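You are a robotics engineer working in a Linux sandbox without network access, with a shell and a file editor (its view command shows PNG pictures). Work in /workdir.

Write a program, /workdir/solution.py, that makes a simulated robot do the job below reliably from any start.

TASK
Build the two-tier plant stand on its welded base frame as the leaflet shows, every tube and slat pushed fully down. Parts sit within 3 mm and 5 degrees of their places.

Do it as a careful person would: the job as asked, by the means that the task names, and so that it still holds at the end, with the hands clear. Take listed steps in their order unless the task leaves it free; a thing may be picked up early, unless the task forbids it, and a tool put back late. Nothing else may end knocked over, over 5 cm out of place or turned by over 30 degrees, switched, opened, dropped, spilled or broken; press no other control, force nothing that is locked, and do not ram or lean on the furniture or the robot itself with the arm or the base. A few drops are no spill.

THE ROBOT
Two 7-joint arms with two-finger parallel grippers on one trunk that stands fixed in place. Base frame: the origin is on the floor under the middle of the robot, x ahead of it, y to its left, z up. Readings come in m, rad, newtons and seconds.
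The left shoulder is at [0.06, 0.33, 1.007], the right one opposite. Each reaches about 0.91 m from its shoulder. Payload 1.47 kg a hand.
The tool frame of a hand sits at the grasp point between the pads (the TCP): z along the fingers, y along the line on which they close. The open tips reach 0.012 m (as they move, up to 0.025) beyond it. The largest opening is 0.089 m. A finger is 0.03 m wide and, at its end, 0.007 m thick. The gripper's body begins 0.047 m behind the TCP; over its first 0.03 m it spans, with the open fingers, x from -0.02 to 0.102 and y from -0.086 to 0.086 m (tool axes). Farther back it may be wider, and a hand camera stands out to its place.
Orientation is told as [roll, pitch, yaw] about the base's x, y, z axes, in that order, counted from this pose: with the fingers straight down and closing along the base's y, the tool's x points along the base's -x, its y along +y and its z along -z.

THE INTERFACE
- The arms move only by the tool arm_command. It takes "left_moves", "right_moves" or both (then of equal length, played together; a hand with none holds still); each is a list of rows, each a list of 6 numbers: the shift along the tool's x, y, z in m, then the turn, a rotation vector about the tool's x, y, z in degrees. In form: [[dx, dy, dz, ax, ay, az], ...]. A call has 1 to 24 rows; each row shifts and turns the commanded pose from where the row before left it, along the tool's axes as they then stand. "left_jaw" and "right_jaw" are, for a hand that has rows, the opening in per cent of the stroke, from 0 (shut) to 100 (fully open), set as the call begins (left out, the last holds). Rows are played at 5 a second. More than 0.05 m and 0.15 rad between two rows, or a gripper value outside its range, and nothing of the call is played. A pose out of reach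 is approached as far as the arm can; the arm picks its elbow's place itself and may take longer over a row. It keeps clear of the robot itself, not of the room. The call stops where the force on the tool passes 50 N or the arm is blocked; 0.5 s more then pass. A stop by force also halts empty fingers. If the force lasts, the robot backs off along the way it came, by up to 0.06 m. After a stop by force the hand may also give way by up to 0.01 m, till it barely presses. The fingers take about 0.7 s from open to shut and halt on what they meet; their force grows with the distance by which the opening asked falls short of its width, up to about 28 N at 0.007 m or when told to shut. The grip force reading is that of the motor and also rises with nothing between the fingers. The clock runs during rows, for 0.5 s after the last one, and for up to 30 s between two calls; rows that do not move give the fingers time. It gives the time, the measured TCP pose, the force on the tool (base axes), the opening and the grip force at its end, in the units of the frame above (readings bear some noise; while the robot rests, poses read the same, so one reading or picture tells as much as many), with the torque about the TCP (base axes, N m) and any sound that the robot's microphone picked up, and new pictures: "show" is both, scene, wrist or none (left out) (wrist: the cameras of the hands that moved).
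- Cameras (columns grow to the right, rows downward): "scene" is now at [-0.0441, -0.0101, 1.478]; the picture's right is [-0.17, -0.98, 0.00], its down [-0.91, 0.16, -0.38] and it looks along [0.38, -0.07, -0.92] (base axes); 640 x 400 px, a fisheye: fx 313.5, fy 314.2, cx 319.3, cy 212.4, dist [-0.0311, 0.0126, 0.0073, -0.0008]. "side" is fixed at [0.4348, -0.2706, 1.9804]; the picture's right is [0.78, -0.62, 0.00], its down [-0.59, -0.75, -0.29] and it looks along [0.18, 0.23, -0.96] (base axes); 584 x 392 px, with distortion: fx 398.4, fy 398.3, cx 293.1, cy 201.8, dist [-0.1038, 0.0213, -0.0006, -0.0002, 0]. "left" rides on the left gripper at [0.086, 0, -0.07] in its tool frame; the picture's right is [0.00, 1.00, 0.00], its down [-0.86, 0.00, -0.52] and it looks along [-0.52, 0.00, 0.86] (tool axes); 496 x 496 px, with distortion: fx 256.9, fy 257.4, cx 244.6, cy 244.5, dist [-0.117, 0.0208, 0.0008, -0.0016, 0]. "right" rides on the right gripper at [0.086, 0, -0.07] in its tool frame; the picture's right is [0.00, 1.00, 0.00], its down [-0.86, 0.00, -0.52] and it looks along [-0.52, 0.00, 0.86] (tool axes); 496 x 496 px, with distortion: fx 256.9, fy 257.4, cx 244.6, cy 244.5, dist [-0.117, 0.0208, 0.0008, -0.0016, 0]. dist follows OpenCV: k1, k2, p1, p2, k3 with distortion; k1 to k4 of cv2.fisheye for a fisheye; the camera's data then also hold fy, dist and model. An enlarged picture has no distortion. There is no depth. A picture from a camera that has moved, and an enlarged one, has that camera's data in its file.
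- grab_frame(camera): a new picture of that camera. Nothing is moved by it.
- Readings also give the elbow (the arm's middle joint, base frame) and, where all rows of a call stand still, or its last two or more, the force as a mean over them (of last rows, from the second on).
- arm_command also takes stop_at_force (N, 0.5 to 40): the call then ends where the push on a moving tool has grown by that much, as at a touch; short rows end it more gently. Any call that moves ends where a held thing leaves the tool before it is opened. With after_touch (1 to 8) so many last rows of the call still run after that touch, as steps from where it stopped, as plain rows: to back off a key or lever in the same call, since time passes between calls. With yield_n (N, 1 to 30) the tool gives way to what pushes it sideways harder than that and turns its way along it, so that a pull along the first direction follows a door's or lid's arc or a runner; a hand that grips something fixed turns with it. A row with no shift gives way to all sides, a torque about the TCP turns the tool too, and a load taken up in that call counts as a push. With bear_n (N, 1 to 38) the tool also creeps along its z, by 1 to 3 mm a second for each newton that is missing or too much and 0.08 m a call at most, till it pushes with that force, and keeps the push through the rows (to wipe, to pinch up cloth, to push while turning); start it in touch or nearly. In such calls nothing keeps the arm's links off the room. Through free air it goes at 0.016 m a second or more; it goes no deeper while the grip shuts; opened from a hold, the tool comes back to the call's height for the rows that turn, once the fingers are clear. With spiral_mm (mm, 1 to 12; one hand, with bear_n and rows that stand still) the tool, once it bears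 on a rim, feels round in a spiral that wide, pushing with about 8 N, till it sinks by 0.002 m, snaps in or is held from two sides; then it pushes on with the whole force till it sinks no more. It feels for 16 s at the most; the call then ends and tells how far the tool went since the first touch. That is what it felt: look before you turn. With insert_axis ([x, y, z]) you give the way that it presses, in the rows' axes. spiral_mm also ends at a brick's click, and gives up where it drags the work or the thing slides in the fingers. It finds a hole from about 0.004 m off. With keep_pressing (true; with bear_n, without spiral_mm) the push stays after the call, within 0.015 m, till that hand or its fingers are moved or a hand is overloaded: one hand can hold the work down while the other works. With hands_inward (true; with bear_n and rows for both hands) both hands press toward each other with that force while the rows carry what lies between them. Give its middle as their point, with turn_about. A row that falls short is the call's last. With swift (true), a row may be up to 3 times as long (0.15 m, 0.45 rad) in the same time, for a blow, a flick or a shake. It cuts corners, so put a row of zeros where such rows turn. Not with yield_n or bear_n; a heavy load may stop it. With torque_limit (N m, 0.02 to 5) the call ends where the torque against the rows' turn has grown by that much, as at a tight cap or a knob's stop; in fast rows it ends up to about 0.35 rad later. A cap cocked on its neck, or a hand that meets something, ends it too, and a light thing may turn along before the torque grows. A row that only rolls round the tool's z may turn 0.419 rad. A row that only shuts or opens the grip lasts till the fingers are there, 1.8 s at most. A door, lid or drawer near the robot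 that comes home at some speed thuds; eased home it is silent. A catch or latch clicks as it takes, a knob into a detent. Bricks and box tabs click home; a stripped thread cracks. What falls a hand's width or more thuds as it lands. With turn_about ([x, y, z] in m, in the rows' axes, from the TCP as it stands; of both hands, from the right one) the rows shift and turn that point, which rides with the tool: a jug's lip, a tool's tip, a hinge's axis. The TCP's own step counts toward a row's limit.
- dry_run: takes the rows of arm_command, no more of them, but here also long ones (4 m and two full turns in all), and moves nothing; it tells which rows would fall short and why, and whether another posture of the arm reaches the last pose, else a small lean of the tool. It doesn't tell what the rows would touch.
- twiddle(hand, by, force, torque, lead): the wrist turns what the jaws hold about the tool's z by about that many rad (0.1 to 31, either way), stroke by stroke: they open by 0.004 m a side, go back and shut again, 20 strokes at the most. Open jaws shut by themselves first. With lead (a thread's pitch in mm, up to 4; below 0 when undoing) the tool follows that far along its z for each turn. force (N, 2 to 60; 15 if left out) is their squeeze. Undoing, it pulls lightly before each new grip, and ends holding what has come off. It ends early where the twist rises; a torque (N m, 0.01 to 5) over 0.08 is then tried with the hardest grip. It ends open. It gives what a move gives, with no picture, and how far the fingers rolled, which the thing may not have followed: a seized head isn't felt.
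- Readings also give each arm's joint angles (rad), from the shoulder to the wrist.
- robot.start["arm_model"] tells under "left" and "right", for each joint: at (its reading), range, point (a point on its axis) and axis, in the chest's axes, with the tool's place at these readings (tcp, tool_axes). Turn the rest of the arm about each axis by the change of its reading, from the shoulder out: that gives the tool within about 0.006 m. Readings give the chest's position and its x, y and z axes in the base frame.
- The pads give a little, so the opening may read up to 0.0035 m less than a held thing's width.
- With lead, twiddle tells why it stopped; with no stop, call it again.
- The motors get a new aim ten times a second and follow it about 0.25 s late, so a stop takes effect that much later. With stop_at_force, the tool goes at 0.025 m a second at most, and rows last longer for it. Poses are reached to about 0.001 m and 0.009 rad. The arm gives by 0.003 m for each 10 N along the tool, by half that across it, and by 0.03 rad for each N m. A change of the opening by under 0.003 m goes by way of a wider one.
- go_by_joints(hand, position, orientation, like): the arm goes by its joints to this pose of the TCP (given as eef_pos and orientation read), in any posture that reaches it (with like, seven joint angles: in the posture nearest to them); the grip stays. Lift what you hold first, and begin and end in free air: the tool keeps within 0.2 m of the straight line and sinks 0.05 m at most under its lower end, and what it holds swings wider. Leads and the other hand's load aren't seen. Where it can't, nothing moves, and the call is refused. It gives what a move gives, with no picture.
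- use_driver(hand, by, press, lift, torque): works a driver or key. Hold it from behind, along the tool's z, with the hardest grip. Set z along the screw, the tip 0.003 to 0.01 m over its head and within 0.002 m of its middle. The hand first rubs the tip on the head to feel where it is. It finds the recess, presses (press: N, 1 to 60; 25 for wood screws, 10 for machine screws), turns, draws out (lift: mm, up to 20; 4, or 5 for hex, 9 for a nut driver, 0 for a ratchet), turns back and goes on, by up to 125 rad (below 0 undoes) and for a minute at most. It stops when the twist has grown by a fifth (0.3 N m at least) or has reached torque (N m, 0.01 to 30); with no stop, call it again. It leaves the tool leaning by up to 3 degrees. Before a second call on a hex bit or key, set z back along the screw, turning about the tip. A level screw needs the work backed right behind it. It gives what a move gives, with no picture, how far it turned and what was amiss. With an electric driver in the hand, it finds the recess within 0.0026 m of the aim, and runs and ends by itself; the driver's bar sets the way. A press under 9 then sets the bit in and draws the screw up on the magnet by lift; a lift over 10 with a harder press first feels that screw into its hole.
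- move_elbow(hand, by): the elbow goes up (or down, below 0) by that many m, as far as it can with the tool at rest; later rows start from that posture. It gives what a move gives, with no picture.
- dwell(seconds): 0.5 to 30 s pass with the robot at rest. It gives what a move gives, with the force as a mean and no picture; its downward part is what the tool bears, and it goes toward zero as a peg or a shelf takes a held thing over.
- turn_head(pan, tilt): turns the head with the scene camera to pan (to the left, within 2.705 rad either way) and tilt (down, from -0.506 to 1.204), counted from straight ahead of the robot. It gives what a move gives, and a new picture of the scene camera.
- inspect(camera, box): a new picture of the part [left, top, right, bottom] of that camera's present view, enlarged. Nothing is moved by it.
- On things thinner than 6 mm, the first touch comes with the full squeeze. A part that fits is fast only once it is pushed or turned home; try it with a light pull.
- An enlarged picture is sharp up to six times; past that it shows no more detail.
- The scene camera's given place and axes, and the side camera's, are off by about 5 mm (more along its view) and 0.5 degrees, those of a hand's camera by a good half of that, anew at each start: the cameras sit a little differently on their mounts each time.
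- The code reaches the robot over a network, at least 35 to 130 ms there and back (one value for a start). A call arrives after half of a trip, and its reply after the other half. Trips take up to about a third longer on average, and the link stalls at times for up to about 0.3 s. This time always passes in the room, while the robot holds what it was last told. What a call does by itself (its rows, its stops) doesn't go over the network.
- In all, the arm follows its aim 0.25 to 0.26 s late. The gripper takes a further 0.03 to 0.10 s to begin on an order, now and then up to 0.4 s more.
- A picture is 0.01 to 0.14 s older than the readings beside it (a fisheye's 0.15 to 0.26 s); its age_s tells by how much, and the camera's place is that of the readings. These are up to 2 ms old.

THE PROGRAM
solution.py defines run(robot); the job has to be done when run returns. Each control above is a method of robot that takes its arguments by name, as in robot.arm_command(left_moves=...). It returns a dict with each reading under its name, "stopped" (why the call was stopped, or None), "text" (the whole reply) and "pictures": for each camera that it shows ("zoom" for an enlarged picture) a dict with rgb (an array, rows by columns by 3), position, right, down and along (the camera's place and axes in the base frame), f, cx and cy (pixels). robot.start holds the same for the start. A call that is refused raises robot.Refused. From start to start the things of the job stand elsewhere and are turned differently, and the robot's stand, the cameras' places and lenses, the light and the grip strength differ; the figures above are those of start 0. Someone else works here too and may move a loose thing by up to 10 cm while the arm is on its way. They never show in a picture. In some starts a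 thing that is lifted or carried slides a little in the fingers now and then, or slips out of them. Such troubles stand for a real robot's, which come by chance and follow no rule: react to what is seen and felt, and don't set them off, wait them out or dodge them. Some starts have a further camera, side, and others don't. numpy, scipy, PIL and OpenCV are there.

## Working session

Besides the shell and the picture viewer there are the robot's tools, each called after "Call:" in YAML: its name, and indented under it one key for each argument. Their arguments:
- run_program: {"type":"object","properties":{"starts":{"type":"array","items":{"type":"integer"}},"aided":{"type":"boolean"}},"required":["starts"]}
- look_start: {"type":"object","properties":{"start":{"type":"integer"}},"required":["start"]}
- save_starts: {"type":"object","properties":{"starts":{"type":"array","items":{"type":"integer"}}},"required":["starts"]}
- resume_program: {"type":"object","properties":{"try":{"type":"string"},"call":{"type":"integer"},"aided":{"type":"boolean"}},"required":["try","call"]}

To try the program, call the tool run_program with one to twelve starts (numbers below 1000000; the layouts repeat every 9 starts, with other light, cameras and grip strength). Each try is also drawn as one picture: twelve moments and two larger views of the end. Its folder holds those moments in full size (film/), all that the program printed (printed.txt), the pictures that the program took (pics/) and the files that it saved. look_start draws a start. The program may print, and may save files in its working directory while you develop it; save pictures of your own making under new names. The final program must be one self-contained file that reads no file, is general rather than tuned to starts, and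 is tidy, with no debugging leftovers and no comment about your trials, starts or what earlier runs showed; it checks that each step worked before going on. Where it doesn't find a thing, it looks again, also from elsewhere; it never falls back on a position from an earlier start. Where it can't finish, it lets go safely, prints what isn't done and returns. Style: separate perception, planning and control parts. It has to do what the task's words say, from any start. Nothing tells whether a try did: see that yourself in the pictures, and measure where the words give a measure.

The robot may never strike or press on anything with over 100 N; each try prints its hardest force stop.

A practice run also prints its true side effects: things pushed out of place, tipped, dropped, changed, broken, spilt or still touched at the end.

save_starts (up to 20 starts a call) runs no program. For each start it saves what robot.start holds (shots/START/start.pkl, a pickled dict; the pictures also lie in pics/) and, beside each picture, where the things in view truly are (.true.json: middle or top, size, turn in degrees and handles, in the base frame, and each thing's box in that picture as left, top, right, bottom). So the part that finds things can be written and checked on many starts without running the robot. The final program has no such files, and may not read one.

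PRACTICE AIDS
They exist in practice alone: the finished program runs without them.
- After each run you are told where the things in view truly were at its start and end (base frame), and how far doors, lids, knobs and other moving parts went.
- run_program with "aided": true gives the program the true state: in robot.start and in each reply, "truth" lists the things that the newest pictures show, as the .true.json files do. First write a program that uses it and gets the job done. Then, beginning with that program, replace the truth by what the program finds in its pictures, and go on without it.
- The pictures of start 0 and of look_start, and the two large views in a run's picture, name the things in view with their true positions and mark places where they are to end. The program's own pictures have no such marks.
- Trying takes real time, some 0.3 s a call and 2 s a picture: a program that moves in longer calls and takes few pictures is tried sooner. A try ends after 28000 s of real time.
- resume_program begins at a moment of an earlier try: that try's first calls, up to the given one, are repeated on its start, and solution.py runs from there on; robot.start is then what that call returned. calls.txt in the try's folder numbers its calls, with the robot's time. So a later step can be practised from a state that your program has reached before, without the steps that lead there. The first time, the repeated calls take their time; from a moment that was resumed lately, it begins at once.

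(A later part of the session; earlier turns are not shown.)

```bash
cd /workdir && cat runs/007_start0/log.txt | cut -c1-260
```

```text
  42   66.8 CALIB (array([-0.6, -2.4, -3.8,  2.8,  4.6,  2.6]), array([-2. , -0.8, -3.1,  0.6,  1.1,  0.9]), array([754.8,  -0.6, 740.2,   0. ,   0. ,   0. ]))
  42   66.8   stand True [754.8  -0.4   0. ]
  42   66.8 STOCK True 11.2s frame [754.8  -0.4 740.2   0.    0.    0. ] holder [ 691.3 -234.     0.6] seated 0 
                 upright [ 568.9 -203.6  807.6] x[ 0.  0. 10.] z[-10.  -0.   0.]
                 upright [ 569.8 -267.6  807.7] x[-0. -0. 10.] z[-10.  -0.  -0.]
                 upright [ 620.7 -203.1  807.8] x[ 0. -0. 10.] z[-10.  -0.   0.]
                 upright [ 621.5 -267.3  807.4] x[ 0. -0. 10.] z[-10.   0.   0.]
                 top rail [ 736.8 -201.5  782.2] x[10.  0. -0.] z[ 0. -0. 10.]
                 top rail [ 737.6 -265.4  782.2] x[10.  0.  0.] z[-0. -0. 10.]
                 slat [731.1 390.3 747.5] x[10.  0. -0.] z[ 0.  0. 10.]
                 slat [739.3 324.1 747. ] x[10.  0. -0.] z[-0.  0. 10.]
                 slat [676.5 186.6 747.1] x[10.  0. -0.] z[ 0. -0. 10.]
                 slat [ 728.7 -338.1  746.9] x[10. -0.  0.] z[-0. -0. 10.]
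                 slat [854.6 455.5 747.6] x[-10.   1.  -0.] z[-0. -0. 10.]
                 slat [ 738.1 -426.1  747.9] x[-10.   1.  -0.] z[-0.  0. 10.]
                 slat [749.7 253.  747. ] x[-10.   1.   0.] z[ 0.  0. 10.]
  46   85.2   stand True [754.6  -0.8  -0. ]
  56  100.6   stand True [656.2   0.3   0.3]
  56  100.6 MOVE ('left', 'slat', array([676.5, 186.6, 747.1]), (2, 30, 0), np.float64(0.046), '->', 'lower slat 1', (-90, 30, 0), 0.3) 0.3s
  67  116.8   inhand slat [ 0.7  0.6 -0.7  0.1 -0.4 -0.3] q0.90 m0.03 [0.8 0.8 0.6]
  72  124.7   inhand slat [ 1.1  0.2  0.4 -0.1  0.   0.1] q0.94 m0.00 [0.7 0.7 0.6]
  72  124.7   stand True [655.9   0.4   0.3]
  75  129.0   seat True [ 0.5 -0.1  0.1 -0.1  0.  -0. ]
  79  134.4   stand True [656.2   0.5   0.2]
  79  134.4   placed? lower slat 1 [ 0.4  0.  -0.8  0.1  0.2 -0. ] q0.94 m0.00 e1.0
  79  134.4 PRINT lower slat 1 is in place
  79  134.4 MOVE ('left', 'slat', array([749.7, 253. , 747. ]), (-7, 30, 0), np.float64(0.046), '->', 'lower slat 2', (-90, 30, 0), 0.3) 0.2s
  91  151.3   reply arm_command {'stop_at_force': 20} stopped in row 8 (left hand): the held thing left the tool; the commanded pose is now the  [] [0.6, 0.3, 0.1] [0.6, 0.3, -0.5]
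  91  151.3 PRINT setback: the part slipped out of the left hand
 118  192.8   stand True [656.6   0.8   0.3]
 118  192.8   placed? lower slat 1 [ 0.5  0.3 -0.6 -0.1 -0.9 -0. ] q0.94 m0.02 e1.0
 118  192.8 STOCK True 8.5s frame [656.6   0.8 740.2   0.    0.    0.3] holder [ 691.3 -233.6    0.6] seated 1 
                 upright [ 569.  -203.4  807.4] x[ 0. -0. 10.] z[-10.  -0.   0.]
                 upright [ 569.8 -267.7  807.5] x[-0. -0. 10.] z[-10.  -0.  -0.]
                 upright [ 620.8 -202.9  807.3] x[-0. -0. 10.] z[-10.  -0.  -0.]
                 upright [ 621.5 -266.8  807.4] x[ 0. -0. 10.] z[-10.  -0.   0.]
                 top rail [ 737.  -201.5  782.1] x[10.  0. -0.] z[ 0. -0. 10.]
                 top rail [ 737.9 -265.5  781.9] x[10.  0. -0.] z[ 0. -0. 10.]
                 slat [730.9 389.8 747.6] x[10.  0.  0.] z[-0.  0. 10.]
                 slat [739.1 323.8 747.2] x[10.  0. -0.] z[-0.  0. 10.]
                 slat [ 728.7 -337.9  747.4] x[10. -0.  0.] z[-0. -0. 10.]
                 slat [854.8 455.6 747. ] x[-10.   1.  -0.] z[-0. -0. 10.]
                 slat [ 738.4 -426.3  747.7] x[-10.   1.  -0.] z[-0.  0. 10.]
                 slat [749.4 248.3 746.8] x[-10.   2.   0.] z[ 0. -0. 10.]
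 118  192.8 MOVE ('left', 'slat', array([749.4, 248.3, 746.8]), (-9, 30, 0), np.float64(0.046), '->', 'lower slat 2', (-90, 30, 0), 0.3) 0.2s
 121  206.8   swing left True [ 0.1  0.4  0.   1.5  0.   0.7 -0.1] [ 0.1  0.6  0.1  1.8 -0.   0.2 -0. ]
 132  221.5   inhand slat [ 0.9  0.2 -0.1  0.  -0.6 -0.1] q0.94 m0.00 [0.6 0.6 0.5]
 137  229.3   inhand slat [ 0.3  0.4  0.2 -0.1  0.4  0.1] q0.94 m0.00 [0.7 0.6 0.5]
 137  229.3   stand True [656.3   0.8   0.3]
 140  234.0   reply arm_command {'stop_at_force': 12} stopped in row 9 (left hand): the force on the tool changed by as much as was asked; the c [] [-0.3, -0.1, 0.5] [0.5, -0.4, -0.2]
 140  234.0   seat True [-0.2  0.  -0.5 -0.   0.   0. ]
 144  238.6   stand True [656.3   0.5   0.4]
 144  238.6   placed? lower slat 2 [ 0.1  0.1 -0.2  0.1  0.   0. ] q0.94 m0.00 e0.4
 144  238.6 PRINT lower slat 2 is in place
 144  238.6 MOVE ('left', 'slat', array([739.1, 323.8, 747.2]), (2, 30, 0), np.float64(0.046), '->', 'lower slat 3', (-90, 30, 0), 0.3) 0.1s
 157  255.4   inhand slat [ 0.7  0.5 -0.1  0.  -0.5 -0.1] q0.90 m0.03 [0.7 0.7 0.6]
 162  263.7   inhand slat [-0.5 -0.2  2.3  0.   0.2 -0. ] q0.94 m0.00 [0.7 0.7 0.6]
 162  263.7   stand True [656.3   1.1   0.2]
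 167  269.8   reply arm_command {'stop_at_force': 12} stopped in row 8 (left hand): the force on the tool changed by as much as was asked; the c [] [0.0, 0.5, 1.4] [-0.6, 0.6, 0.5]
 167  269.8   seat True [ 0.5 -0.6  0.1  0.   0.1  0. ]
 171  274.3   stand True [656.3   0.6   0.2]
 171  274.3   placed? lower slat 3 [ 0.3 -0.7 -0.7 -0.4  0.1  0. ] q0.94 m0.00 e1.6
 171  274.3 PRINT lower slat 3 is in place
 171  274.3 MOVE ('right', 'upright', array([ 569. , -203.4,  807.4]), (2, 38, 0), np.float64(0.036), '->', 'upright 1', (0, 38, 0), 0.2) 0.2s
 174  280.7   swing right True [ 0.5 -0.3 -0.3  2.3 -0.5  0.5  0.6] [ 0.1  0.   0.1  2.4 -1.1  0.1  1.2]
 185  295.5   inhand upright [ 7.9 -0.3 -6.3  0.   0.6  0. ] q0.67 m0.07 [1.7 2.8 0.1]
 190  304.3   inhand upright [ 0.1 -0.   0.3 -0.  -0.9  0. ] q0.00 m0.17 [2.3 1.9 0.3]
 190  304.3   stand False [656.3   0.6   0.2]
 190  304.3   seat False [ 0.  44.2 34.5 -0.   0.1 -0.1]
 193  309.5   reply arm_command {'stop_at_force': 5} stopped in row 7 (right hand): the force on the tool changed by as much as was asked; the  [] [0.4, 0.1, 0.2] [-0.5, 0.5, -1.0]
 196  313.2 PRINT setback: the upright was put down, to be taken anew
 199  318.1   reply arm_command {}  ['right hand out of reach, approached as far as the arm can: row 3 (row 3: the arm is stretched; short by 0.012 m and 0.0 rad)'] [0.4, 0.1, 0.1] [0.0, -0.1, 0.5]
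 226  354.2   stand True [656.8   0.9   0.3]
 226  354.2   placed? lower slat 3 [ 0.1 -0.4 -0.3 -0.1 -0.8 -0.1] q0.92 m0.03 e0.7
 226  354.2   placed? lower slat 2 [-0.2  0.4 -0.2 -0.1  0.2  0.1] q0.94 m0.02 e0.7
 226  354.2   placed? lower slat 1 [ 0.4  0.2 -0.3 -0.1 -2.1 -0.1] q0.96 m0.01 e0.8
 226  354.2   ident upright True [685.9  24.6 752.2   0.    0.   85.8] -> [685.9  24.6 750.2   0.    0.   85.8] q0.00
 226  354.2   ident upright True [631.3  16.1 752.2   0.    0.   90.6] -> [631.3  16.1 750.2   0.    0.   90.6] q0.00
 226  354.2   ident upright True [592.7 -25.8 752.2   0.    0.   88.8] -> [592.7 -25.8 750.2   0.    0.   88.8] q0.00
 226  354.2   ident upright False [615.5 233.9 797.3 -58.3  77.2  56.9] -> [617.  242.  799.4 -68.8  69.7  68.8] q0.97
 226  354.2 STOCK True 11.0s frame [656.8   0.9 740.2   0.    0.    0.3] holder [ 691.4 -234.     0.6] seated 3 
                 upright [ 569.7 -267.6  807.3] x[-0. -0. 10.] z[-10.  -0.  -0.]
                 upright [ 620.9 -202.6  806.9] x[-0. -0. 10.] z[-10.  -0.  -0.]
                 upright [ 621.7 -266.9  807.3] x[-0. -0. 10.] z[-10.  -0.  -0.]
                 top rail [ 737.  -201.5  782.1] x[10.  0.  0.] z[-0. -0. 10.]
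                 top rail [ 737.6 -265.5  782.4] x[10.  0. -0.] z[ 0. -0. 10.]
                 slat [731.  390.4 747.2] x[10.  0.  0.] z[-0.  0. 10.]
                 slat [ 728.6 -338.   747.3] x[10. -0.  0.] z[-0. -0. 10.]
                 slat [854.7 455.3 747.6] x[-10.   1.   0.] z[ 0. -0. 10.]
                 slat [ 738.2 -426.3  747.9] x[-10.   1.  -0.] z[-0.  0. 10.]
                 upright [617.  242.  799.4] x[ -0.  -0. -10.] z[ 0. 10. -0.]
 226  354.2 MOVE ('left', 'upright', array([617. , 242. , 799.4]), (-1, 30, 0), np.float64(0.036), '->', 'upright 1', (0, 30, 0), 0.0) 0.1s
 238  381.1   inhand upright [-0.3  0.4  0.4 -0.2  0.2 -0.1] q0.80 m0.00 [1.6 1.3 0.6]
 242  386.8   inhand upright [-1.6 -0.1  1.2  0.   0.3 -0. ] q0.92 m0.00 [0.9 0.7 0.3]
 242  386.8   stand True [656.5   1.7   0.1]
 248  395.0   seat True [-0.2 -0.5 -2.9 -0.1 -0.1 -0.2]
 252  400.4   stand True [656.2   0.9   0.4]
 252  400.4   placed? upright 1 [ 0.2  1.6 -0.3  1.9 -0.3 -0.1] q0.52 m0.22 e3.6
 252  400.4 PRINT upright 1 is in place
 252  400.4 MOVE ('right', 'upright', array([ 620.9, -202.6,  806.9]), (1, 30, 0), np.float64(0.036), '->', 'upright 2', (0, 30, 0), 0.0) 0.2s
 265  421.4   inhand upright [-0.7  0.5  0.6 -0.1  0.  -0. ] q0.78 m0.00 [1.5 1.2 0.6]
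 270  427.8   inhand upright [-1.3  0.1  1.3  0.1  0.6  0. ] q0.92 m0.00 [1.  0.7 0.3]
 270  427.8   stand True [656.9   0.1   0.4]
 276  436.2   seat True [ 0.5 -0.4 -3.4 -0.1 -0.2 -0.1]
 280  441.2   stand True [656.8   0.4   0.3]
 280  441.2   placed? upright 2 [-0.4  0.2 -1.1  0.6 -0.5  0.1] q0.50 m0.22 e1.5
 280  441.2 PRINT upright 2 is in place
 280  441.2 MOVE ('right', 'upright', array([ 569.7, -267.6,  807.3]), (1, 30, 0), np.float64(0.036), '->', 'upright 3', (90, 30, 0), 0.0) 0.2s
 293  458.6   inhand upright [ 0.6  0.2 -8.8  0.   2.8  0. ] q0.86 m0.03 [1.3 3.9 1.6]
 297  466.1   inhand upright [-2.6  0.   8.2  0.1 -2.6  0. ] q0.79 m0.03 [1.  0.9 0.3]
 297  466.1   stand True [656.7   0.4  -0.2]
 303  474.6   reply arm_command {'stop_at_force': 12} stopped in row 12 (right hand): the force on the tool changed by as much as was asked; the [] [-0.1, -0.2, 0.8] [-0.6, -3.2, 0.2]
 303  474.6   seat True [ 1.   0.1 -1.2 -0.2  0.1 -0.6]
 307  479.1   stand True [657.3   0.5   0.1]
 307  479.1   placed? upright 3 [ 0.5  0.1  0.8  0.2 -0.2 -0.2] q0.81 m0.10 e1.1
 307  479.1 PRINT upright 3 is in place
 307  479.1 MOVE ('right', 'upright', array([ 621.7, -266.9,  807.3]), (1, 30, 0), np.float64(0.036), '->', 'upright 4', (0, 30, 0), 0.0) 0.2s
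 320  498.4   inhand upright [-0.3  0.4 -0.2  0.1 -0.   0.1] q0.80 m0.00 [1.5 1.2 0.6]
 324  503.9   inhand upright [-1.6  0.3  1.2  0.   0.6  0.1] q0.87 m0.00 [1.1 2.3 0.6]
 324  503.9   stand True [656.7   0.4   0.3]
 329  511.6   seat True [-1.1  0.2 -2.3  0.2 -0.1  0.2]
 333  517.0   stand True [656.6   0.3   0.3]
 333  517.0   placed? upright 4 [-0.4  0.2 -1.5  0.3 -0.7  0.2] q0.50 m0.19 e1.8
 333  517.0 PRINT upright 4 is in place
 333  517.0 MOVE ('right', 'top rail', array([ 737. , -201.5,  782.1]), (1, 30, 0), np.float64(0.036), '->', 'top rail 1', (0, 30, 0), 0.0) 0.8s
 346  536.6   inhand top rail [ 0.1  0.5  0.9 -0.  -0.2  0. ] q0.83 m0.00 [1.1 1.2 1.4]
 350  543.5   inhand top rail [-0.1  0.4  0.2 -0.   0.3  0. ] q0.83 m0.00 [1.2 1.3 1.4]
 350  543.5   stand True [657.2   0.6   0.1]
 355  550.5   seat True [ 1.1  0.4 -1.3 -0.3 -0.1 -0.3]
 359  555.5   stand True [657.4   0.7   0.2]
 359  555.5   placed? top rail 1 [-0.2 -0.2 -1.1 -0.   0.3  0. ] q0.83 m0.05 e1.5
 359  555.5 PRINT top rail 1 is in place
 359  555.5 MOVE ('right', 'top rail', array([ 737.6, -265.5,  782.4]), (1, 30, 0), np.float64(0.036), '->', 'top rail 2', (0, 30, 0), 0.0) 0.2s
 372  574.1   inhand top rail [-0.5  0.5  1.8  0.   0.  -0.1] q0.83 m0.00 [1.1 1.2 1.4]
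 376  580.5   inhand top rail [-0.   0.4 -0.2  0.   0.7 -0.1] q0.83 m0.00 [1.2 1.3 1.4]
 376  580.5   stand True [657.2   0.5   0.4]
 381  587.4   seat True [ 0.7 -0.6 -1.8  0.1 -0.6  0.1]
 385  592.8   stand True [657.    0.2   0.3]
 385  592.8   placed? top rail 2 [-0.3  0.1 -0.9 -0.   0.2  0. ] q0.83 m0.03 e1.4
 385  592.8 PRINT top rail 2 is in place
 385  592.8 MOVE ('right', 'slat', array([ 728.6, -338. ,  747.3]), (-2, 38, 0), np.float64(0.046), '->', 'top slat 1', (90, 38, 0), 0.5) 0.3s
 398  612.0   inhand slat [ 1.   0.7  0.6 -0.1 -0.6  0. ] q0.94 m0.00 [0.9 0.7 0.6]
 402  621.5   inhand slat [-0.6 -0.2 -1.1 -0.  -0.1  0. ] q0.94 m0.00 [1.2 1.1 0.8]
 402  621.5   stand True [656.7   0.    0.3]
 407  627.6   seat True [-0.3 -0.3 -0.1 -0.3 -0.3 -0. ]
 411  632.6   stand True [656.8   0.2   0.3]
 411  632.6   placed? top slat 1 [-0.1 -0.3 -1.3 -0.1  0.1  0. ] q0.78 m0.05 e1.5
 411  632.6 PRINT top slat 1 is in place
 411  632.6 MOVE ('left', 'slat', array([731. , 390.4, 747.2]), (0, 30, 0), np.float64(0.046), '->', 'top slat 2', (-90, 30, 0), 0.3) 0.2s
 412  634.6   reply arm_command {}  ['right hand out of reach, approached as far as the arm can: row 3 (row 3: the arm is stretched; short by 0.023 m and 0.0 rad)'] [0.3, 0.3, 0.7] [0.1, 0.4, -0.1]
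 414  639.5   swing left True [-0.2  0.3  0.1  1.6  0.   0.7 -0.1] [-0.2  0.6  0.1  1.9  0.1  0.2 -0.2]
 425  654.2   inhand slat [ 0.3  0.3 -0.6  0.  -0.9 -0.1] q0.88 m0.04 [0.8 0.7 0.6]
 429  662.7   inhand slat [ 2.4  0.8 -2.   0.1 -1.  -0.3] q0.87 m0.04 [1.2 1.  1. ]
 429  662.7   stand True [656.3   0.    0.4]
 429  662.7   seat False [-0.5 -1.2 26.9  1.   0.2  0.5]
 429  662.7 PRINT setback: there is no place to put the slat
 430  665.2   reply arm_command {'stop_at_force': 5} stopped in row 7 (left hand): the force on the tool changed by as much as was asked; the c [] [-0.8, 0.4, 0.4] [0.3, -0.5, -0.1]
 460  709.9   stand True [656.7   0.7   0.3]
 460  709.9   placed? top slat 2 [ 0.1 -0.7 -0.2  0.1  0.2  0.2] q0.90 m0.08 e1.0
 460  709.9   placed? top slat 1 [-0.8 -0.1 -0.3  0.  -0.1  0.1] q0.96 m0.01 e1.0
 460  709.9   placed? top rail 2 [-0.5 -0.1  0.8  1.3 -0.2 -0.2] q0.77 m0.08 e1.4
 460  709.9   placed? top rail 1 [-0.2 -0.1  0.4 -1.2 -0.   0.1] q0.82 m0.06 e0.4
 460  709.9   placed? upright 4 [-0.3  0.4  3.8 -0.1 -0.3  0.4] q0.60 m0.03 e3.8
 460  709.9   placed? upright 3 [-0.1  0.2  5.2 -0.2 -0.3  0.3] q0.65 m0.03 e5.2
 460  709.9   placed? upright 2 [-0.5 -1.   2.2 -1.3  0.3 -0.3] q0.33 m0.23 e3.3
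 460  709.9   placed? upright 1 [-0.3  0.   2.5  0.7  0.2  0.3] q0.33 m0.21 e2.7
 460  709.9   placed? lower slat 3 [ 0.2 -0.3 -0.6 -0.1  0.5  0. ] q0.78 m0.08 e0.9
 460  709.9   placed? lower slat 2 [-0.3  0.6 -0.5 -0.2 -0.9  0.1] q0.93 m0.03 e1.2
 460  709.9   placed? lower slat 1 [ 0.2  0.3 -1.1 -0.1  0.3 -0. ] q0.82 m0.08 e1.2
 460  709.9   ident upright True [634.8  15.9 752.2   0.    0.   88.6] -> [634.8  15.9 750.2   0.    0.   88.6] q0.00
 460  709.9   ident upright True [682.9 -10.  752.2   0.    0.   87.3] -> [682.9 -10.  750.2   0.    0.   87.3] q0.00
 460  709.9   ident upright True [ 647.5 -119.8  748.2    0.     0.     0.6] -> [636.3 -99.7 752.   -0.   -0.1   1.3] q0.56
 460  709.9   ident upright False [631.6 -15.9 782.9  80.2 -45.8  98.2] -> [633.  -16.7 769.8  60.3 -66.8  80.2] q0.55
 460  709.9   ident upright False [680.1  30.8 771.6  -0.6   0.6  90.2] -> [680.   36.9 775.1   0.5   0.1  90.2] q0.00
 460  709.9   ident upright False [632.2  24.3 777.7 -43.7  71.7  51.8] -> [633.4  25.9 769.1 -66.7  59.5  65.2] q0.38
 460  709.9 STOCK True 26.2s frame [656.7   0.7 740.2   0.    0.    0.3] holder [ 691.5 -234.     0.6] seated 10 
                 slat [854.6 455.4 747.6] x[-10.   1.  -0.] z[-0. -0. 10.]
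                 slat [ 738.3 -426.2  747.9] x[-10.   1.  -0.] z[ 0.  0. 10.]
 460  709.9 MOVE None 0.0s
 460  709.9 PRINT setback: no part is to be had for upright 3
 487  774.6   stand True [656.8   0.8   0.3]
 487  774.6   placed? top slat 2 [-0.1 -0.9 -0.1 -0.1  1.   0.1] q0.95 m0.03 e0.9
 487  774.6   placed? top slat 1 [-0.9 -0.2 -0.1 -0.   0.6  0. ] q0.96 m0.03 e1.0
 487  774.6   placed? top rail 2 [-0.4 -0.1  0.5 -1.2 -0.2  0. ] q0.83 m0.06 e1.0
 487  774.6   placed? top rail 1 [-0.4 -0.1  0.4  1.4 -0.3 -0.1] q0.87 m0.06 e1.0
 487  774.6   placed? upright 4 [-0.3  0.1 -0.1  0.3 -0.1  0.4] q0.75 m0.06 e0.5
 487  774.6   placed? upright 3 [-0.2 -0.2  0.2 -0.3 -0.1  0. ] q0.75 m0.05 e0.6
 487  774.6   placed? upright 2 [-0.2  0.   1.4  0.1 -0.1 -0.2] q0.79 m0.16 e1.4
 487  774.6   placed? upright 1 [-0.3 -0.3  1.8  0.   0.   0.1] q0.68 m0.25 e1.8
 487  774.6   placed? lower slat 3 [ 0.1 -0.3 -0.6 -0.  -0.3 -0. ] q0.86 m0.05 e0.8
 487  774.6   placed? lower slat 2 [-0.1  0.5 -0.8  0.1 -0.6  0.2] q0.90 m0.03 e1.1
 487  774.6   placed? lower slat 1 [ 0.3  0.4 -0.6  0.  -0.7 -0.1] q0.88 m0.04 e0.8
 487  774.6 STOCK True 15.9s frame [656.8   0.8 740.2   0.    0.    0.3] holder [ 691.4 -233.8    0.6] seated 11 
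                 slat [855.  455.6 747.2] x[-10.   1.   0.] z[-0. -0. 10.]
                 slat [ 738.2 -426.3  747.6] x[-10.   1.  -0.] z[-0.  0. 10.]
 487  774.6 MOVE ('right', 'slat', array([ 738.2, -426.3,  747.6]), (-7, 30, 0), np.float64(0.046), '->', 'top slat 3', (90, 30, 0), 0.3) 0.3s
 490  796.1   swing right True [-0.1  0.3 -0.   1.6  0.   0.7 -0. ] [-0.1  0.6 -0.   1.8  0.   0.2 -0. ]
 501  811.3   inhand slat [ 0.6  0.6  0.7  0.1 -0.1 -0.1] q0.94 m0.00 [0.7 0.6 0.5]
 505  819.8   inhand slat [-0.4  0.3 -1.7  0.1 -0.6 -0.1] q0.94 m0.00 [0.8 0.8 0.6]
 505  819.8   stand True [656.6   0.2   0.3]
 508  824.4   seat True [ 1.  -1.   0.2  0.2 -0.3 -0.2]
 512  829.4   stand True [656.8  -0.    0.2]
 512  829.4   placed? top slat 3 [ 0.1 -0.5 -0.8  0.1  0.  -0.1] q0.81 m0.06 e1.2
 512  829.4 PRINT top slat 3 is in place
 512  829.4 MOVE ('left', 'slat', array([855. , 455.6, 747.2]), (-7, 38, 0), np.float64(0.046), '->', 'top slat 4', (-90, 38, 0), 0.5) 0.2s
 515  836.2   swing left True [-0.3  0.8  0.3  0.9  0.   0.8 -0.3] [-0.3  1.   0.2  1.2  0.2  0.3 -0.5]
 524  851.5   inhand slat [ 0.6  0.3  0.2 -0.  -0.3  0. ] q0.94 m0.01 [0.8 0.7 0.6]
 528  860.4   inhand slat [ 1.3  0.3  0.6 -0.  -0.3 -0. ] q0.88 m0.00 [1.4 1.  1. ]
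 528  860.4   stand True [656.6   0.2   0.3]
 533  866.8   reply arm_command {'stop_at_force': 12} stopped in row 9 (left hand): the force on the tool changed by as much as was asked; the c [] [0.2, -0.5, 0.2] [0.0, -0.5, -0.2]
 533  866.8   seat True [-1.   0.4 -0.2 -0.5 -0.4  0.1]
 537  871.4   stand True [656.7   0.    0.3]
 537  871.4   placed? top slat 4 [-0.8  0.2 -1.  -0.  -0.2 -0. ] q0.88 m0.00 e1.3
 537  871.4 PRINT top slat 4 is in place
 539  877.2   swing left True [ 0.8 -0.1  0.1  2.3 -1.4  0.7  1.9] [ 0.6  0.4  0.3  2.3 -2.   0.9  2.6]
 543  886.4   reply arm_command {'stop_at_force': 25} stopped in row 12 (left hand): the force on the tool changed by as much as was asked; the  [] [0.1, 0.1, -0.5] [0.2, 0.2, -0.9]
 572  928.2   stand True [680.7  -1.    2. ]
 572  928.2   placed? top slat 4 [-0.8  0.5 -0.1 -0.1  1.   0. ] q0.90 m0.07 e1.0
 572  928.2   placed? top slat 3 [-0.5 -0.6 -0.  -0.  -0.2 -0.1] q0.96 m0.01 e0.9
 572  928.2   placed? top slat 2 [-0.5 -0.6 -0.1 -0.1  0.9  0.1] q0.94 m0.02 e1.0
 572  928.2   placed? top slat 1 [-0.9  0.1 -0.1 -0.1  0.5  0. ] q0.92 m0.02 e1.0
 572  928.2   placed? top rail 2 [-0.5  0.3  0.7  0.9  0.1  0. ] q0.86 m0.10 e0.9
 572  928.2   placed? top rail 1 [-0.3 -0.1  0.5 -0.2  0.1 -0.1] q0.91 m0.05 e0.8
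 572  928.2   placed? upright 4 [-0.5  0.7  0.6  0.4 -0.1  0.1] q0.33 m0.04 e1.3
 572  928.2   placed? upright 3 [-0.2 -0.3  2.3 -0.3 -0.1 -0.4] q0.57 m0.04 e2.3
 572  928.2   placed? upright 2 [-0.2  0.2  3.6 -0.4  0.1 -0.2] q0.82 m0.07 e3.6
 572  928.2   placed? upright 1 [-0.1 -0.1  3.5  0.   0.   0.1] q0.62 m0.31 e3.5
 572  928.2   placed? lower slat 3 [-0.2 -0.3 -0.7 -0.1 -0.7  0.2] q0.76 m0.12 e1.2
 572  928.2   placed? lower slat 2 [-0.3  0.5 -0.7 -0.1  0.3  0.1] q0.82 m0.07 e1.2
 572  928.2   placed? lower slat 1 [-0.1  0.3 -0.4 -0.2 -0.6  0.1] q0.74 m0.10 e1.0
 572  928.2 STOCK True 5.1s frame [680.7  -1.  740.2   0.    0.    2. ] holder [ 691.5 -234.     0.6] seated 13 
 575  937.4 PRINT the plant stand is built
 575  937.4 cpu 115.383326411
```

```bash
cd /workdir && tail -30 /tmp/mon.txt | cut -c1-150; ls runs/007_start0; ls runs/007_start0/film
```

```text
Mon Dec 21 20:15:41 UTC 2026
Mem:            3987         611        3421          13         155        3375
%CPU   RSS CMD
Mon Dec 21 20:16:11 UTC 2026
Mem:            3987         544        3488          13         157        3443
%CPU   RSS CMD
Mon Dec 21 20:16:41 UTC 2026
Mem:            3987         545        3486          13         158        3441
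%CPU   RSS CMD
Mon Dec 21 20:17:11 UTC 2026
Mem:            3987         577        3455          13         157        3410
%CPU   RSS CMD
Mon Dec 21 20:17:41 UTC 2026
Mem:            3987         531        3501          13         157        3456
%CPU   RSS CMD
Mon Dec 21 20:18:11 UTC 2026
Mem:            3987         593        3436          13         160        3393
%CPU   RSS CMD
calls.txt
film
film.png
log.txt
pics
printed.txt
rec.pkl
solution.py
00_0s.png
01_39s.png
02_82s.png
03_121s.png
04_173s.png
05_242s.png
06_301s.png
07_417s.png
08_573s.png
09_709s.png
10_836s.png
11_937s.png
```

View /workdir/runs/007_start0/film.png

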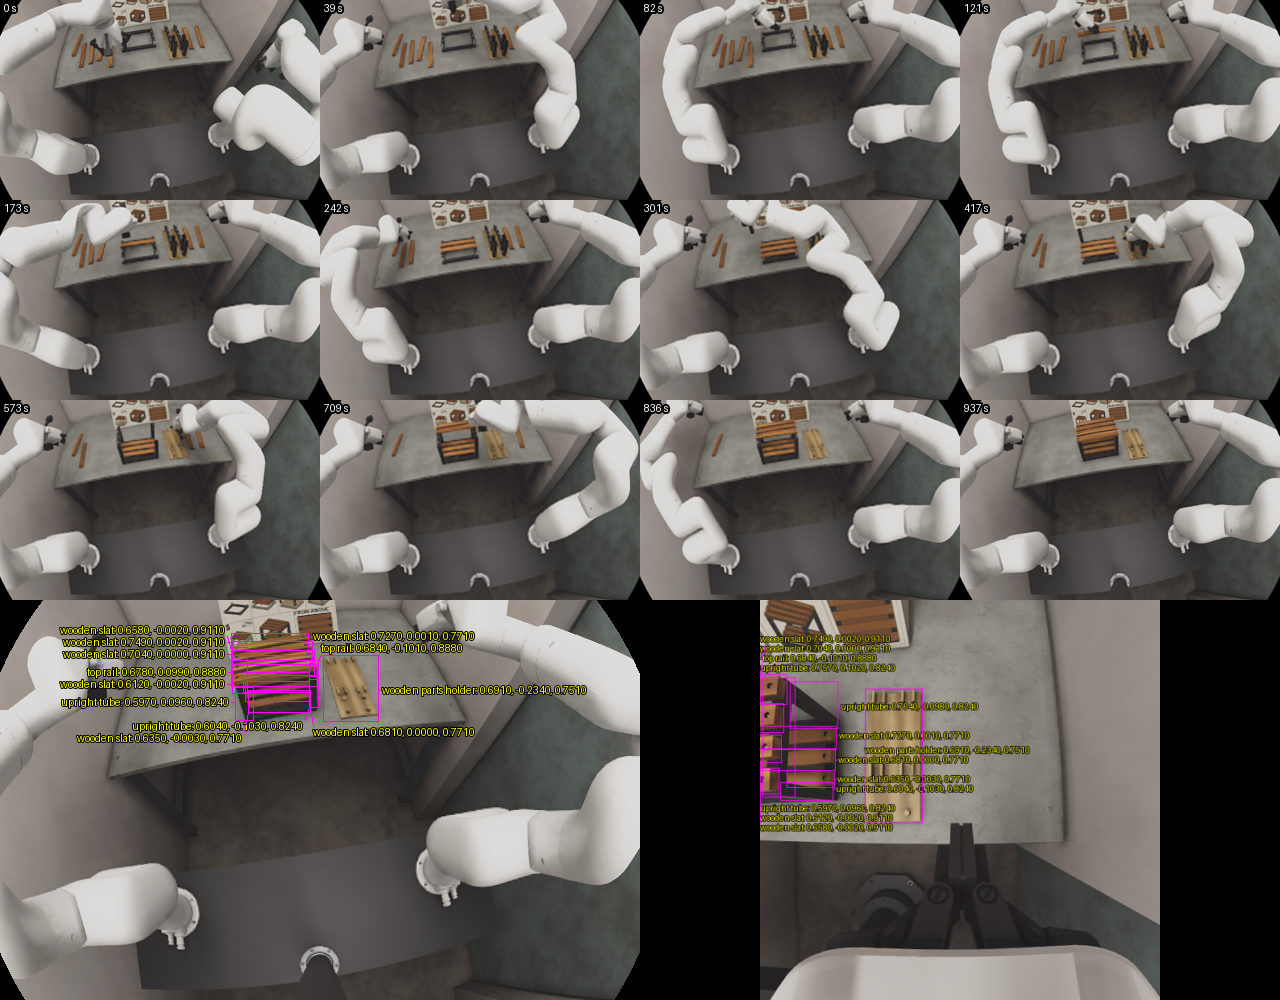

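```bash
cd /workdir && grep -v '^                 ' runs/007_start2/log.txt | grep -v 'placed? lower\|ident upright True' | cut -c1-230 | head -130
```

```text
  42   72.1 CALIB (array([ 0.3,  0.2, -4.1,  4.8, -2.9,  0.6]), array([-0.4,  2. ,  3.6, -2.1, -2.9, -4.6]), array([755.5,   1.1, 740.6,   0. ,   0. ,   0. ]))
  42   72.1   stand True [755.4   1.1   0. ]
  42   72.1 STOCK True 10.2s frame [755.4   1.1 740.6   0.    0.    0. ] holder [ 686.7 -240.8   -1.2] seated 0 
  46   89.3   stand True [756.2   1.5   0. ]
  56  104.8   stand True [659.    2.    0.2]
  56  104.8 MOVE ('left', 'slat', array([758.2, 173.6, 747.5]), (-12, 30, 0), np.float64(0.046), '->', 'lower slat 1', (-90, 30, 0), 0.3) 0.4s
  67  121.0   inhand slat [ 0.6 -0.9 -0.1  0.1 -0.4  0. ] q0.94 m0.00 [0.7 0.7 0.6]
  72  129.1   inhand slat [-1.1 -0.4 -0.9 -0.  -0.1  0. ] q0.94 m0.00 [0.7 0.7 0.6]
  72  129.1   stand True [658.7   2.2   0.3]
  77  136.2   reply arm_command {'stop_at_force': 12} stopped in row 9 (left hand): the force on the tool changed by as much as was asked; the c [] [0.5, -0.8, 0.8] [1.3, -0.7, -0.7]
  77  136.2   seat True [-0.2  0.  -0.   0.1 -0.1  0.2]
  81  141.0   stand True [658.4   2.3   0.3]
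  81  141.0 PRINT lower slat 1 is in place
  81  141.0 MOVE ('left', 'slat', array([753.9, 246. , 747.4]), (-2, 30, 0), np.float64(0.046), '->', 'lower slat 2', (-90, 30, 0), 0.3) 0.2s
  94  158.9   inhand slat [-0.8 -0.7  1.5 -0.   0.5  0.2] q0.00 m0.83 [2.8 2.5 2.3]
  99  167.8   inhand slat [-1.8 -0.8  3.2  0.   1.2  0.2] q0.00 m0.82 [2.9 2.7 2.4]
  99  167.8   stand False [658.4   2.3   0.3]
  99  167.8   seat False [-0.9  1.1 24.2  0.2 -0.1 -0.2]
 106  180.6 PRINT setback: the slat was put down, to be taken anew
 135  225.5   stand True [657.9   2.    0.2]
 135  225.5 STOCK True 6.1s frame [657.9   2.  740.6   0.    0.    0.2] holder [ 686.6 -240.3   -1.3] seated 1 
 135  225.5 MOVE ('left', 'slat', array([579.5, 241.1, 747.3]), (0, 30, 0), np.float64(0.046), '->', 'lower slat 2', (-90, 30, 0), 0.3) 0.1s
 138  236.9   swing left True [ 0.1 -0.2  0.1  2.2 -0.1  0.7  0.3] [ 0.6  0.2 -0.5  2.4 -0.3 -0.   0.5]
 149  252.3   inhand slat [ 0.7 -1.  -0.1  0.1 -0.2  0.1] q0.94 m0.00 [0.7 0.7 0.6]
 154  260.5   inhand slat [-1.3 -0.2 -1.  -0.  -0.3  0. ] q0.94 m0.00 [0.7 0.7 0.6]
 154  260.5   stand True [658.5   2.6   0.2]
 158  266.0   reply arm_command {'stop_at_force': 12} stopped in row 9 (left hand): the force on the tool changed by as much as was asked; the c [] [0.2, -0.2, 0.2] [-0.1, -0.4, 1.0]
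 158  266.0   seat True [ 0.6 -0.  -0.2 -0.  -0.3  0.3]
 162  270.7   stand True [658.8   2.6   0.4]
 162  270.7 PRINT lower slat 2 is in place
 162  270.7 MOVE ('left', 'slat', array([718.1, 316.4, 747.7]), (-6, 30, 0), np.float64(0.046), '->', 'lower slat 3', (-90, 30, 0), 0.3) 0.2s
 175  288.1   inhand slat [ 0.6 -0.8  0.5  0.1 -0.   0. ] q0.94 m0.00 [0.7 0.7 0.5]
 180  295.9   inhand slat [-1.1 -0.5 -2.   0.1 -0.5 -0. ] q0.94 m0.00 [0.8 0.7 0.6]
 180  295.9   stand True [658.9   3.1   0.2]
 185  302.5   reply arm_command {'stop_at_force': 12} stopped in row 9 (left hand): the force on the tool changed by as much as was asked; the c [] [0.7, -2.8, 0.9] [-0.8, -0.1, -0.9]
 185  302.5   seat True [-0.5 -0.2  0.2  0.1 -0.  -0.3]
 189  307.2   stand True [658.5   3.3   0.3]
 189  307.2 PRINT lower slat 3 is in place
 189  307.2 MOVE ('right', 'upright', array([ 565.3, -206.3,  807.7]), (-1, 38, 0), np.float64(0.036), '->', 'upright 1', (0, 38, 0), 0.2) 0.2s
 192  313.7   swing right True [ 0.7 -0.3 -0.4  2.3 -0.6  0.5  0.7] [ 0.1 -0.   0.1  2.5 -1.1  0.1  1.3]
 203  328.6   inhand upright [-9.8 -0.4  8.   0.1  2.   0.1] q0.75 m0.17 [2.  1.2 0.4]
 208  336.8   inhand upright [-1.6 -0.2  3.2  0.  -1.2  0. ] q0.75 m0.10 [1.2 1.  0.2]
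 208  336.8   stand True [657.8   2.1   0.1]
 214  346.1   seat True [-0.9 -1.2 -9.7 -0.1  0.4  0.1]
 218  351.0   stand True [658.2   1.8   0.3]
 218  351.0   placed? upright 1 [-0.8 -1.1 -2.  -0.3  0.1  0. ] q0.44 m0.21 e2.6
 218  351.0 PRINT upright 1 is in place
 218  351.0 MOVE ('right', 'upright', array([ 617.2, -207.9,  807.7]), (89, 30, 0), np.float64(0.036), '->', 'upright 2', (0, 30, 0), 0.0) 0.2s
 231  370.7   inhand upright [ 13.6   0.8 -29.2  -0.3   3.5  -0.1] q0.73 m0.10 [3.4 4.5 2. ]
 236  380.1   inhand upright [-16.3  -1.7  27.    0.6  -4.1   0.2] q0.80 m0.00 [1.5 1.5 0.6]
 236  380.1   stand False [658.2   1.8   0.3]
 236  380.1   seat False [ -4.7 -44.4   2.8   0.6   4.1   0.3]
 240  390.4   reply arm_command {'stop_at_force': 5} stopped in row 7 (right hand): the force on the tool changed by as much as was asked; the  [] [-0.9, -0.5, -0.9] [0.0, 0.6, 0.6]
 243  394.3 PRINT setback: the upright was put down, to be taken anew
 273  437.0   stand True [658.4   2.3   0.1]
 273  437.0   placed? upright 1 [-0.2 -0.2 -0.3  0.1 -0.1 -0.1] q0.93 m0.05 e0.5
 273  437.0   ident upright False [ 622.  -369.1  787.8   67.3  -58.4   80.1] -> [ 619.8 -367.6  799.6   68.9  -69.7   69.2] q0.97
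 273  437.0 STOCK True 14.8s frame [658.4   2.3 740.6   0.    0.    0.1] holder [ 686.6 -240.6   -1.3] seated 4 
 273  437.0 MOVE ('right', 'upright', array([ 563.8, -270.6,  807.6]), (89, 30, 0), np.float64(0.036), '->', 'upright 2', (0, 30, 0), 0.0) 0.2s
 287  472.9   inhand upright [-1.3  0.4  0.9 -0.2  0.2 -0.1] q0.80 m0.09 [1.6 1.2 0.6]
 292  482.5   inhand upright [-2.6 -0.4  0.8  0.2  0.4  0.1] q0.91 m0.00 [0.9 0.7 0.2]
 292  482.5   stand True [658.4   1.3   0.4]
 298  491.5   seat True [-0.1 -1.  -3.7  0.   0.2  0.4]
 302  496.6   stand True [657.8   1.8   0.1]
 302  496.6   placed? upright 2 [-0.2  0.1 -0.9  0.5 -0.2  0.1] q0.50 m0.22 e1.1
 302  496.6 PRINT upright 2 is in place
 302  496.6 MOVE ('right', 'upright', array([ 615.8, -271.4,  807.5]), (89, 30, 0), np.float64(0.036), '->', 'upright 3', (90, 30, 0), 0.0) 0.1s
 315  516.1   inhand upright [-0.9 -0.   0.7  0.2 -0.1  0.1] q0.67 m0.00 [1.3 1.1 0.5]
 319  524.2   inhand upright [-1.5  0.5  0.8  0.   0.5  0. ] q0.91 m0.00 [0.8 0.6 0.2]
 319  524.2   stand True [657.9   3.1  -0.1]
 324  531.9   seat True [ 1.1  0.4 -3.  -0.2  0.3 -0.2]
 328  537.5   stand True [658.1   3.1  -0.2]
 328  537.5   placed? upright 3 [ 0.2 -0.2 -0.4  0.9 -0.7  0. ] q0.81 m0.10 e1.3
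 328  537.5 PRINT upright 3 is in place
 328  537.5 MOVE ('right', 'upright', array([ 619.8, -367.6,  799.6]), (90, 30, 0), np.float64(0.036), '->', 'upright 4', (90, 30, 0), 0.0) 0.1s
 341  555.2   inhand upright [-0.5  0.3  0.1  0.1 -0.   0.1] q0.80 m0.00 [1.4 1.1 0.5]
 345  561.3   inhand upright [-0.9  0.   0.7  0.2  0.5  0.1] q0.91 m0.00 [0.9 0.7 0.3]
 345  561.3   stand True [658.2   2.7   0.1]
 351  570.2   seat True [ 0.2 -1.7 -2.4 -0.1 -0.1  0.4]
 355  575.7   stand True [658.2   2.6   0.2]
 355  575.7   placed? upright 4 [ 0.1  0.2 -0.3  0.7 -0.2 -0.1] q0.74 m0.10 e1.0
 355  575.7 PRINT upright 4 is in place
 355  575.7 MOVE ('right', 'top rail', array([ 733.5, -209.8,  782.1]), (-1, 30, 0), np.float64(0.036), '->', 'top rail 1', (0, 30, 0), 0.0) 1.0s
 368  596.9   inhand top rail [ 0.  -0.1  0.9  0.  -0.  -0.1] q0.83 m0.00 [1.1 1.2 1.3]
 372  604.3   inhand top rail [-0.2  0.1  0.3  0.   0.5 -0.1] q0.83 m0.00 [1.1 1.2 1.3]
 372  604.3   stand True [658.4   2.3   0.1]
 377  611.6   seat True [ 1.  -0.4 -1.7 -0.  -0.3 -0. ]
 381  617.2   stand True [658.4   2.3   0.2]
 381  617.2   placed? top rail 1 [-0.  -0.6 -1.2  0.2  0.4  0.2] q0.83 m0.01 e1.8
 381  617.2 PRINT top rail 1 is in place
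 381  617.2 MOVE ('right', 'top rail', array([ 731.9, -273.8,  782.3]), (-1, 30, 0), np.float64(0.036), '->', 'top rail 2', (0, 30, 0), 0.0) 0.2s
 394  635.3   inhand top rail [-0.3 -0.1  1.3  0.   0.  -0. ] q0.83 m0.00 [1.1 1.1 1.3]
 398  641.5   inhand top rail [-0.2  0.   0.   0.   0.7 -0. ] q0.83 m0.00 [1.1 1.2 1.3]
 398  641.5   stand True [658.1   1.3   0.3]
 403  649.1   seat True [ 1.2 -0.6 -1.9 -0.1 -0.6  0. ]
 407  654.3   stand True [658.    1.3   0.2]
 407  654.3   placed? top rail 2 [-0.1  0.3 -1.8 -0.1  0.4 -0.1] q0.83 m0.00 e2.4
 407  654.3 PRINT top rail 2 is in place
 407  654.3 MOVE ('right', 'slat', array([ 644.3, -424.6,  747.3]), (9, 38, 0), np.float64(0.046), '->', 'top slat 1', (90, 38, 0), 0.5) 0.2s
 409  658.7   swing right True [-0.9  0.   0.7  2.1  0.5  0.4 -0.8] [-0.9  0.5  0.6  2.3 -0.2 -0.1 -0.3]
 420  674.3   inhand slat [ 1.2 -0.2 -0.5  0.2 -0.2 -0.1] q0.94 m0.01 [0.8 0.7 0.6]
 424  684.1   inhand slat [ 1.5  0.5 -0.1 -0.1 -0.5  0.1] q0.93 m0.01 [1.  0.9 0.7]
 424  684.1   stand True [658.    2.3   0.1]
 429  690.6   seat True [ 0.7  1.4  0.4  0.  -0.2 -0.3]
 433  695.8   stand True [658.    2.8   0.2]
 433  695.8   placed? top slat 1 [ 0.7 -0.3 -0.8 -0.   0.1 -0.1] q0.81 m0.04 e1.3
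 433  695.8 PRINT top slat 1 is in place
 433  695.8 MOVE ('left', 'slat', array([750.2, 380.5, 747.9]), (-2, 30, 0), np.float64(0.046), '->', 'top slat 2', (-90, 30, 0), 0.3) 0.2s
 434  697.9   reply arm_command {}  ['right hand out of reach, approached as far as the arm can: row 3 (row 3: the arm is stretched; short by 0.019 m and 0.0 rad)'] [1.3, 0.4, 0.8] [0.2, 0.8, 0.8]
 436  703.1   swing left True [-0.2  0.4  0.1  1.5  0.   0.7 -0.2] [-0.2  0.6  0.1  1.8  0.1  0.2 -0.2]
 445  717.2   inhand slat [ 0.8 -1.   0.3  0.3 -0.4 -0.3] q0.94 m0.01 [0.7 0.7 0.6]
 449  726.8   inhand slat [-0.9 -0.2 -2.1  0.  -0.3 -0. ] q0.88 m0.00 [1.4 1.4 1.2]
 449  726.8   stand True [658.9   2.6   0.2]
 454  733.5   seat True [ 1.5 -1.2  0.5 -0.1  0.1  0.2]
 458  739.1   stand True [658.9   2.6   0.1]
 458  739.1   placed? top slat 2 [ 0.5 -0.5 -0.7 -0.2  0.1  0. ] q0.88 m0.00 e1.3
 458  739.1 PRINT top slat 2 is in place
 458  739.1 MOVE ('right', 'slat', array([ 795.6, -344.3,  746.8]), (-1, 30, 0), np.float64(0.046), '->', 'top slat 3', (90, 30, 0), 0.3) 0.2s
 461  745.7   swing right True [-0.   0.5 -0.   1.3  0.   0.8 -0. ] [-0.   0.8 -0.   1.6  0.   0.3 -0. ]
 472  762.4   inhand slat [ 0.7 -0.1 -0.3  0.1 -0.4 -0.2] q0.92 m0.02 [0.6 0.6 0.5]
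 476  770.6   inhand slat [ 0.7  0.8  0.2 -0.1  0.3  0. ] q0.91 m0.02 [0.7 0.6 0.5]
 476  770.6   stand True [657.8   2.9   0.3]
 481  777.3   seat True [-0.6  1.1 -0.2  0.3 -0.1  0.2]
 485  782.7   stand True [657.8   3.1   0.1]
 485  782.7   placed? top slat 3 [ 0.1  0.2 -0.9  0.2 -0.1  0.1] q0.75 m0.07 e1.4
 485  782.7 PRINT top slat 3 is in place
 485  782.7 MOVE ('left', 'slat', array([707.8, 446.6, 748.1]), (-8, 30, 0), np.float64(0.046), '->', 'top slat 4', (-90, 30, 0), 0.3) 0.2s
 488  788.8   swing left True [-0.4  0.3  0.2  1.7  0.2  0.8 -0.5] [-0.4  0.6  0.2  1.9  0.3  0.2 -0.6]
 499  803.8   inhand slat [ 0.6 -0.9  0.5  0.1 -0.3  0. ] q0.94 m0.00 [0.6 0.6 0.5]
 503  812.5   inhand slat [-2.6 -0.5 -1.6  0.1  1.7 -0.1] q0.62 m0.07 [1.3 1.4 1.1]
```

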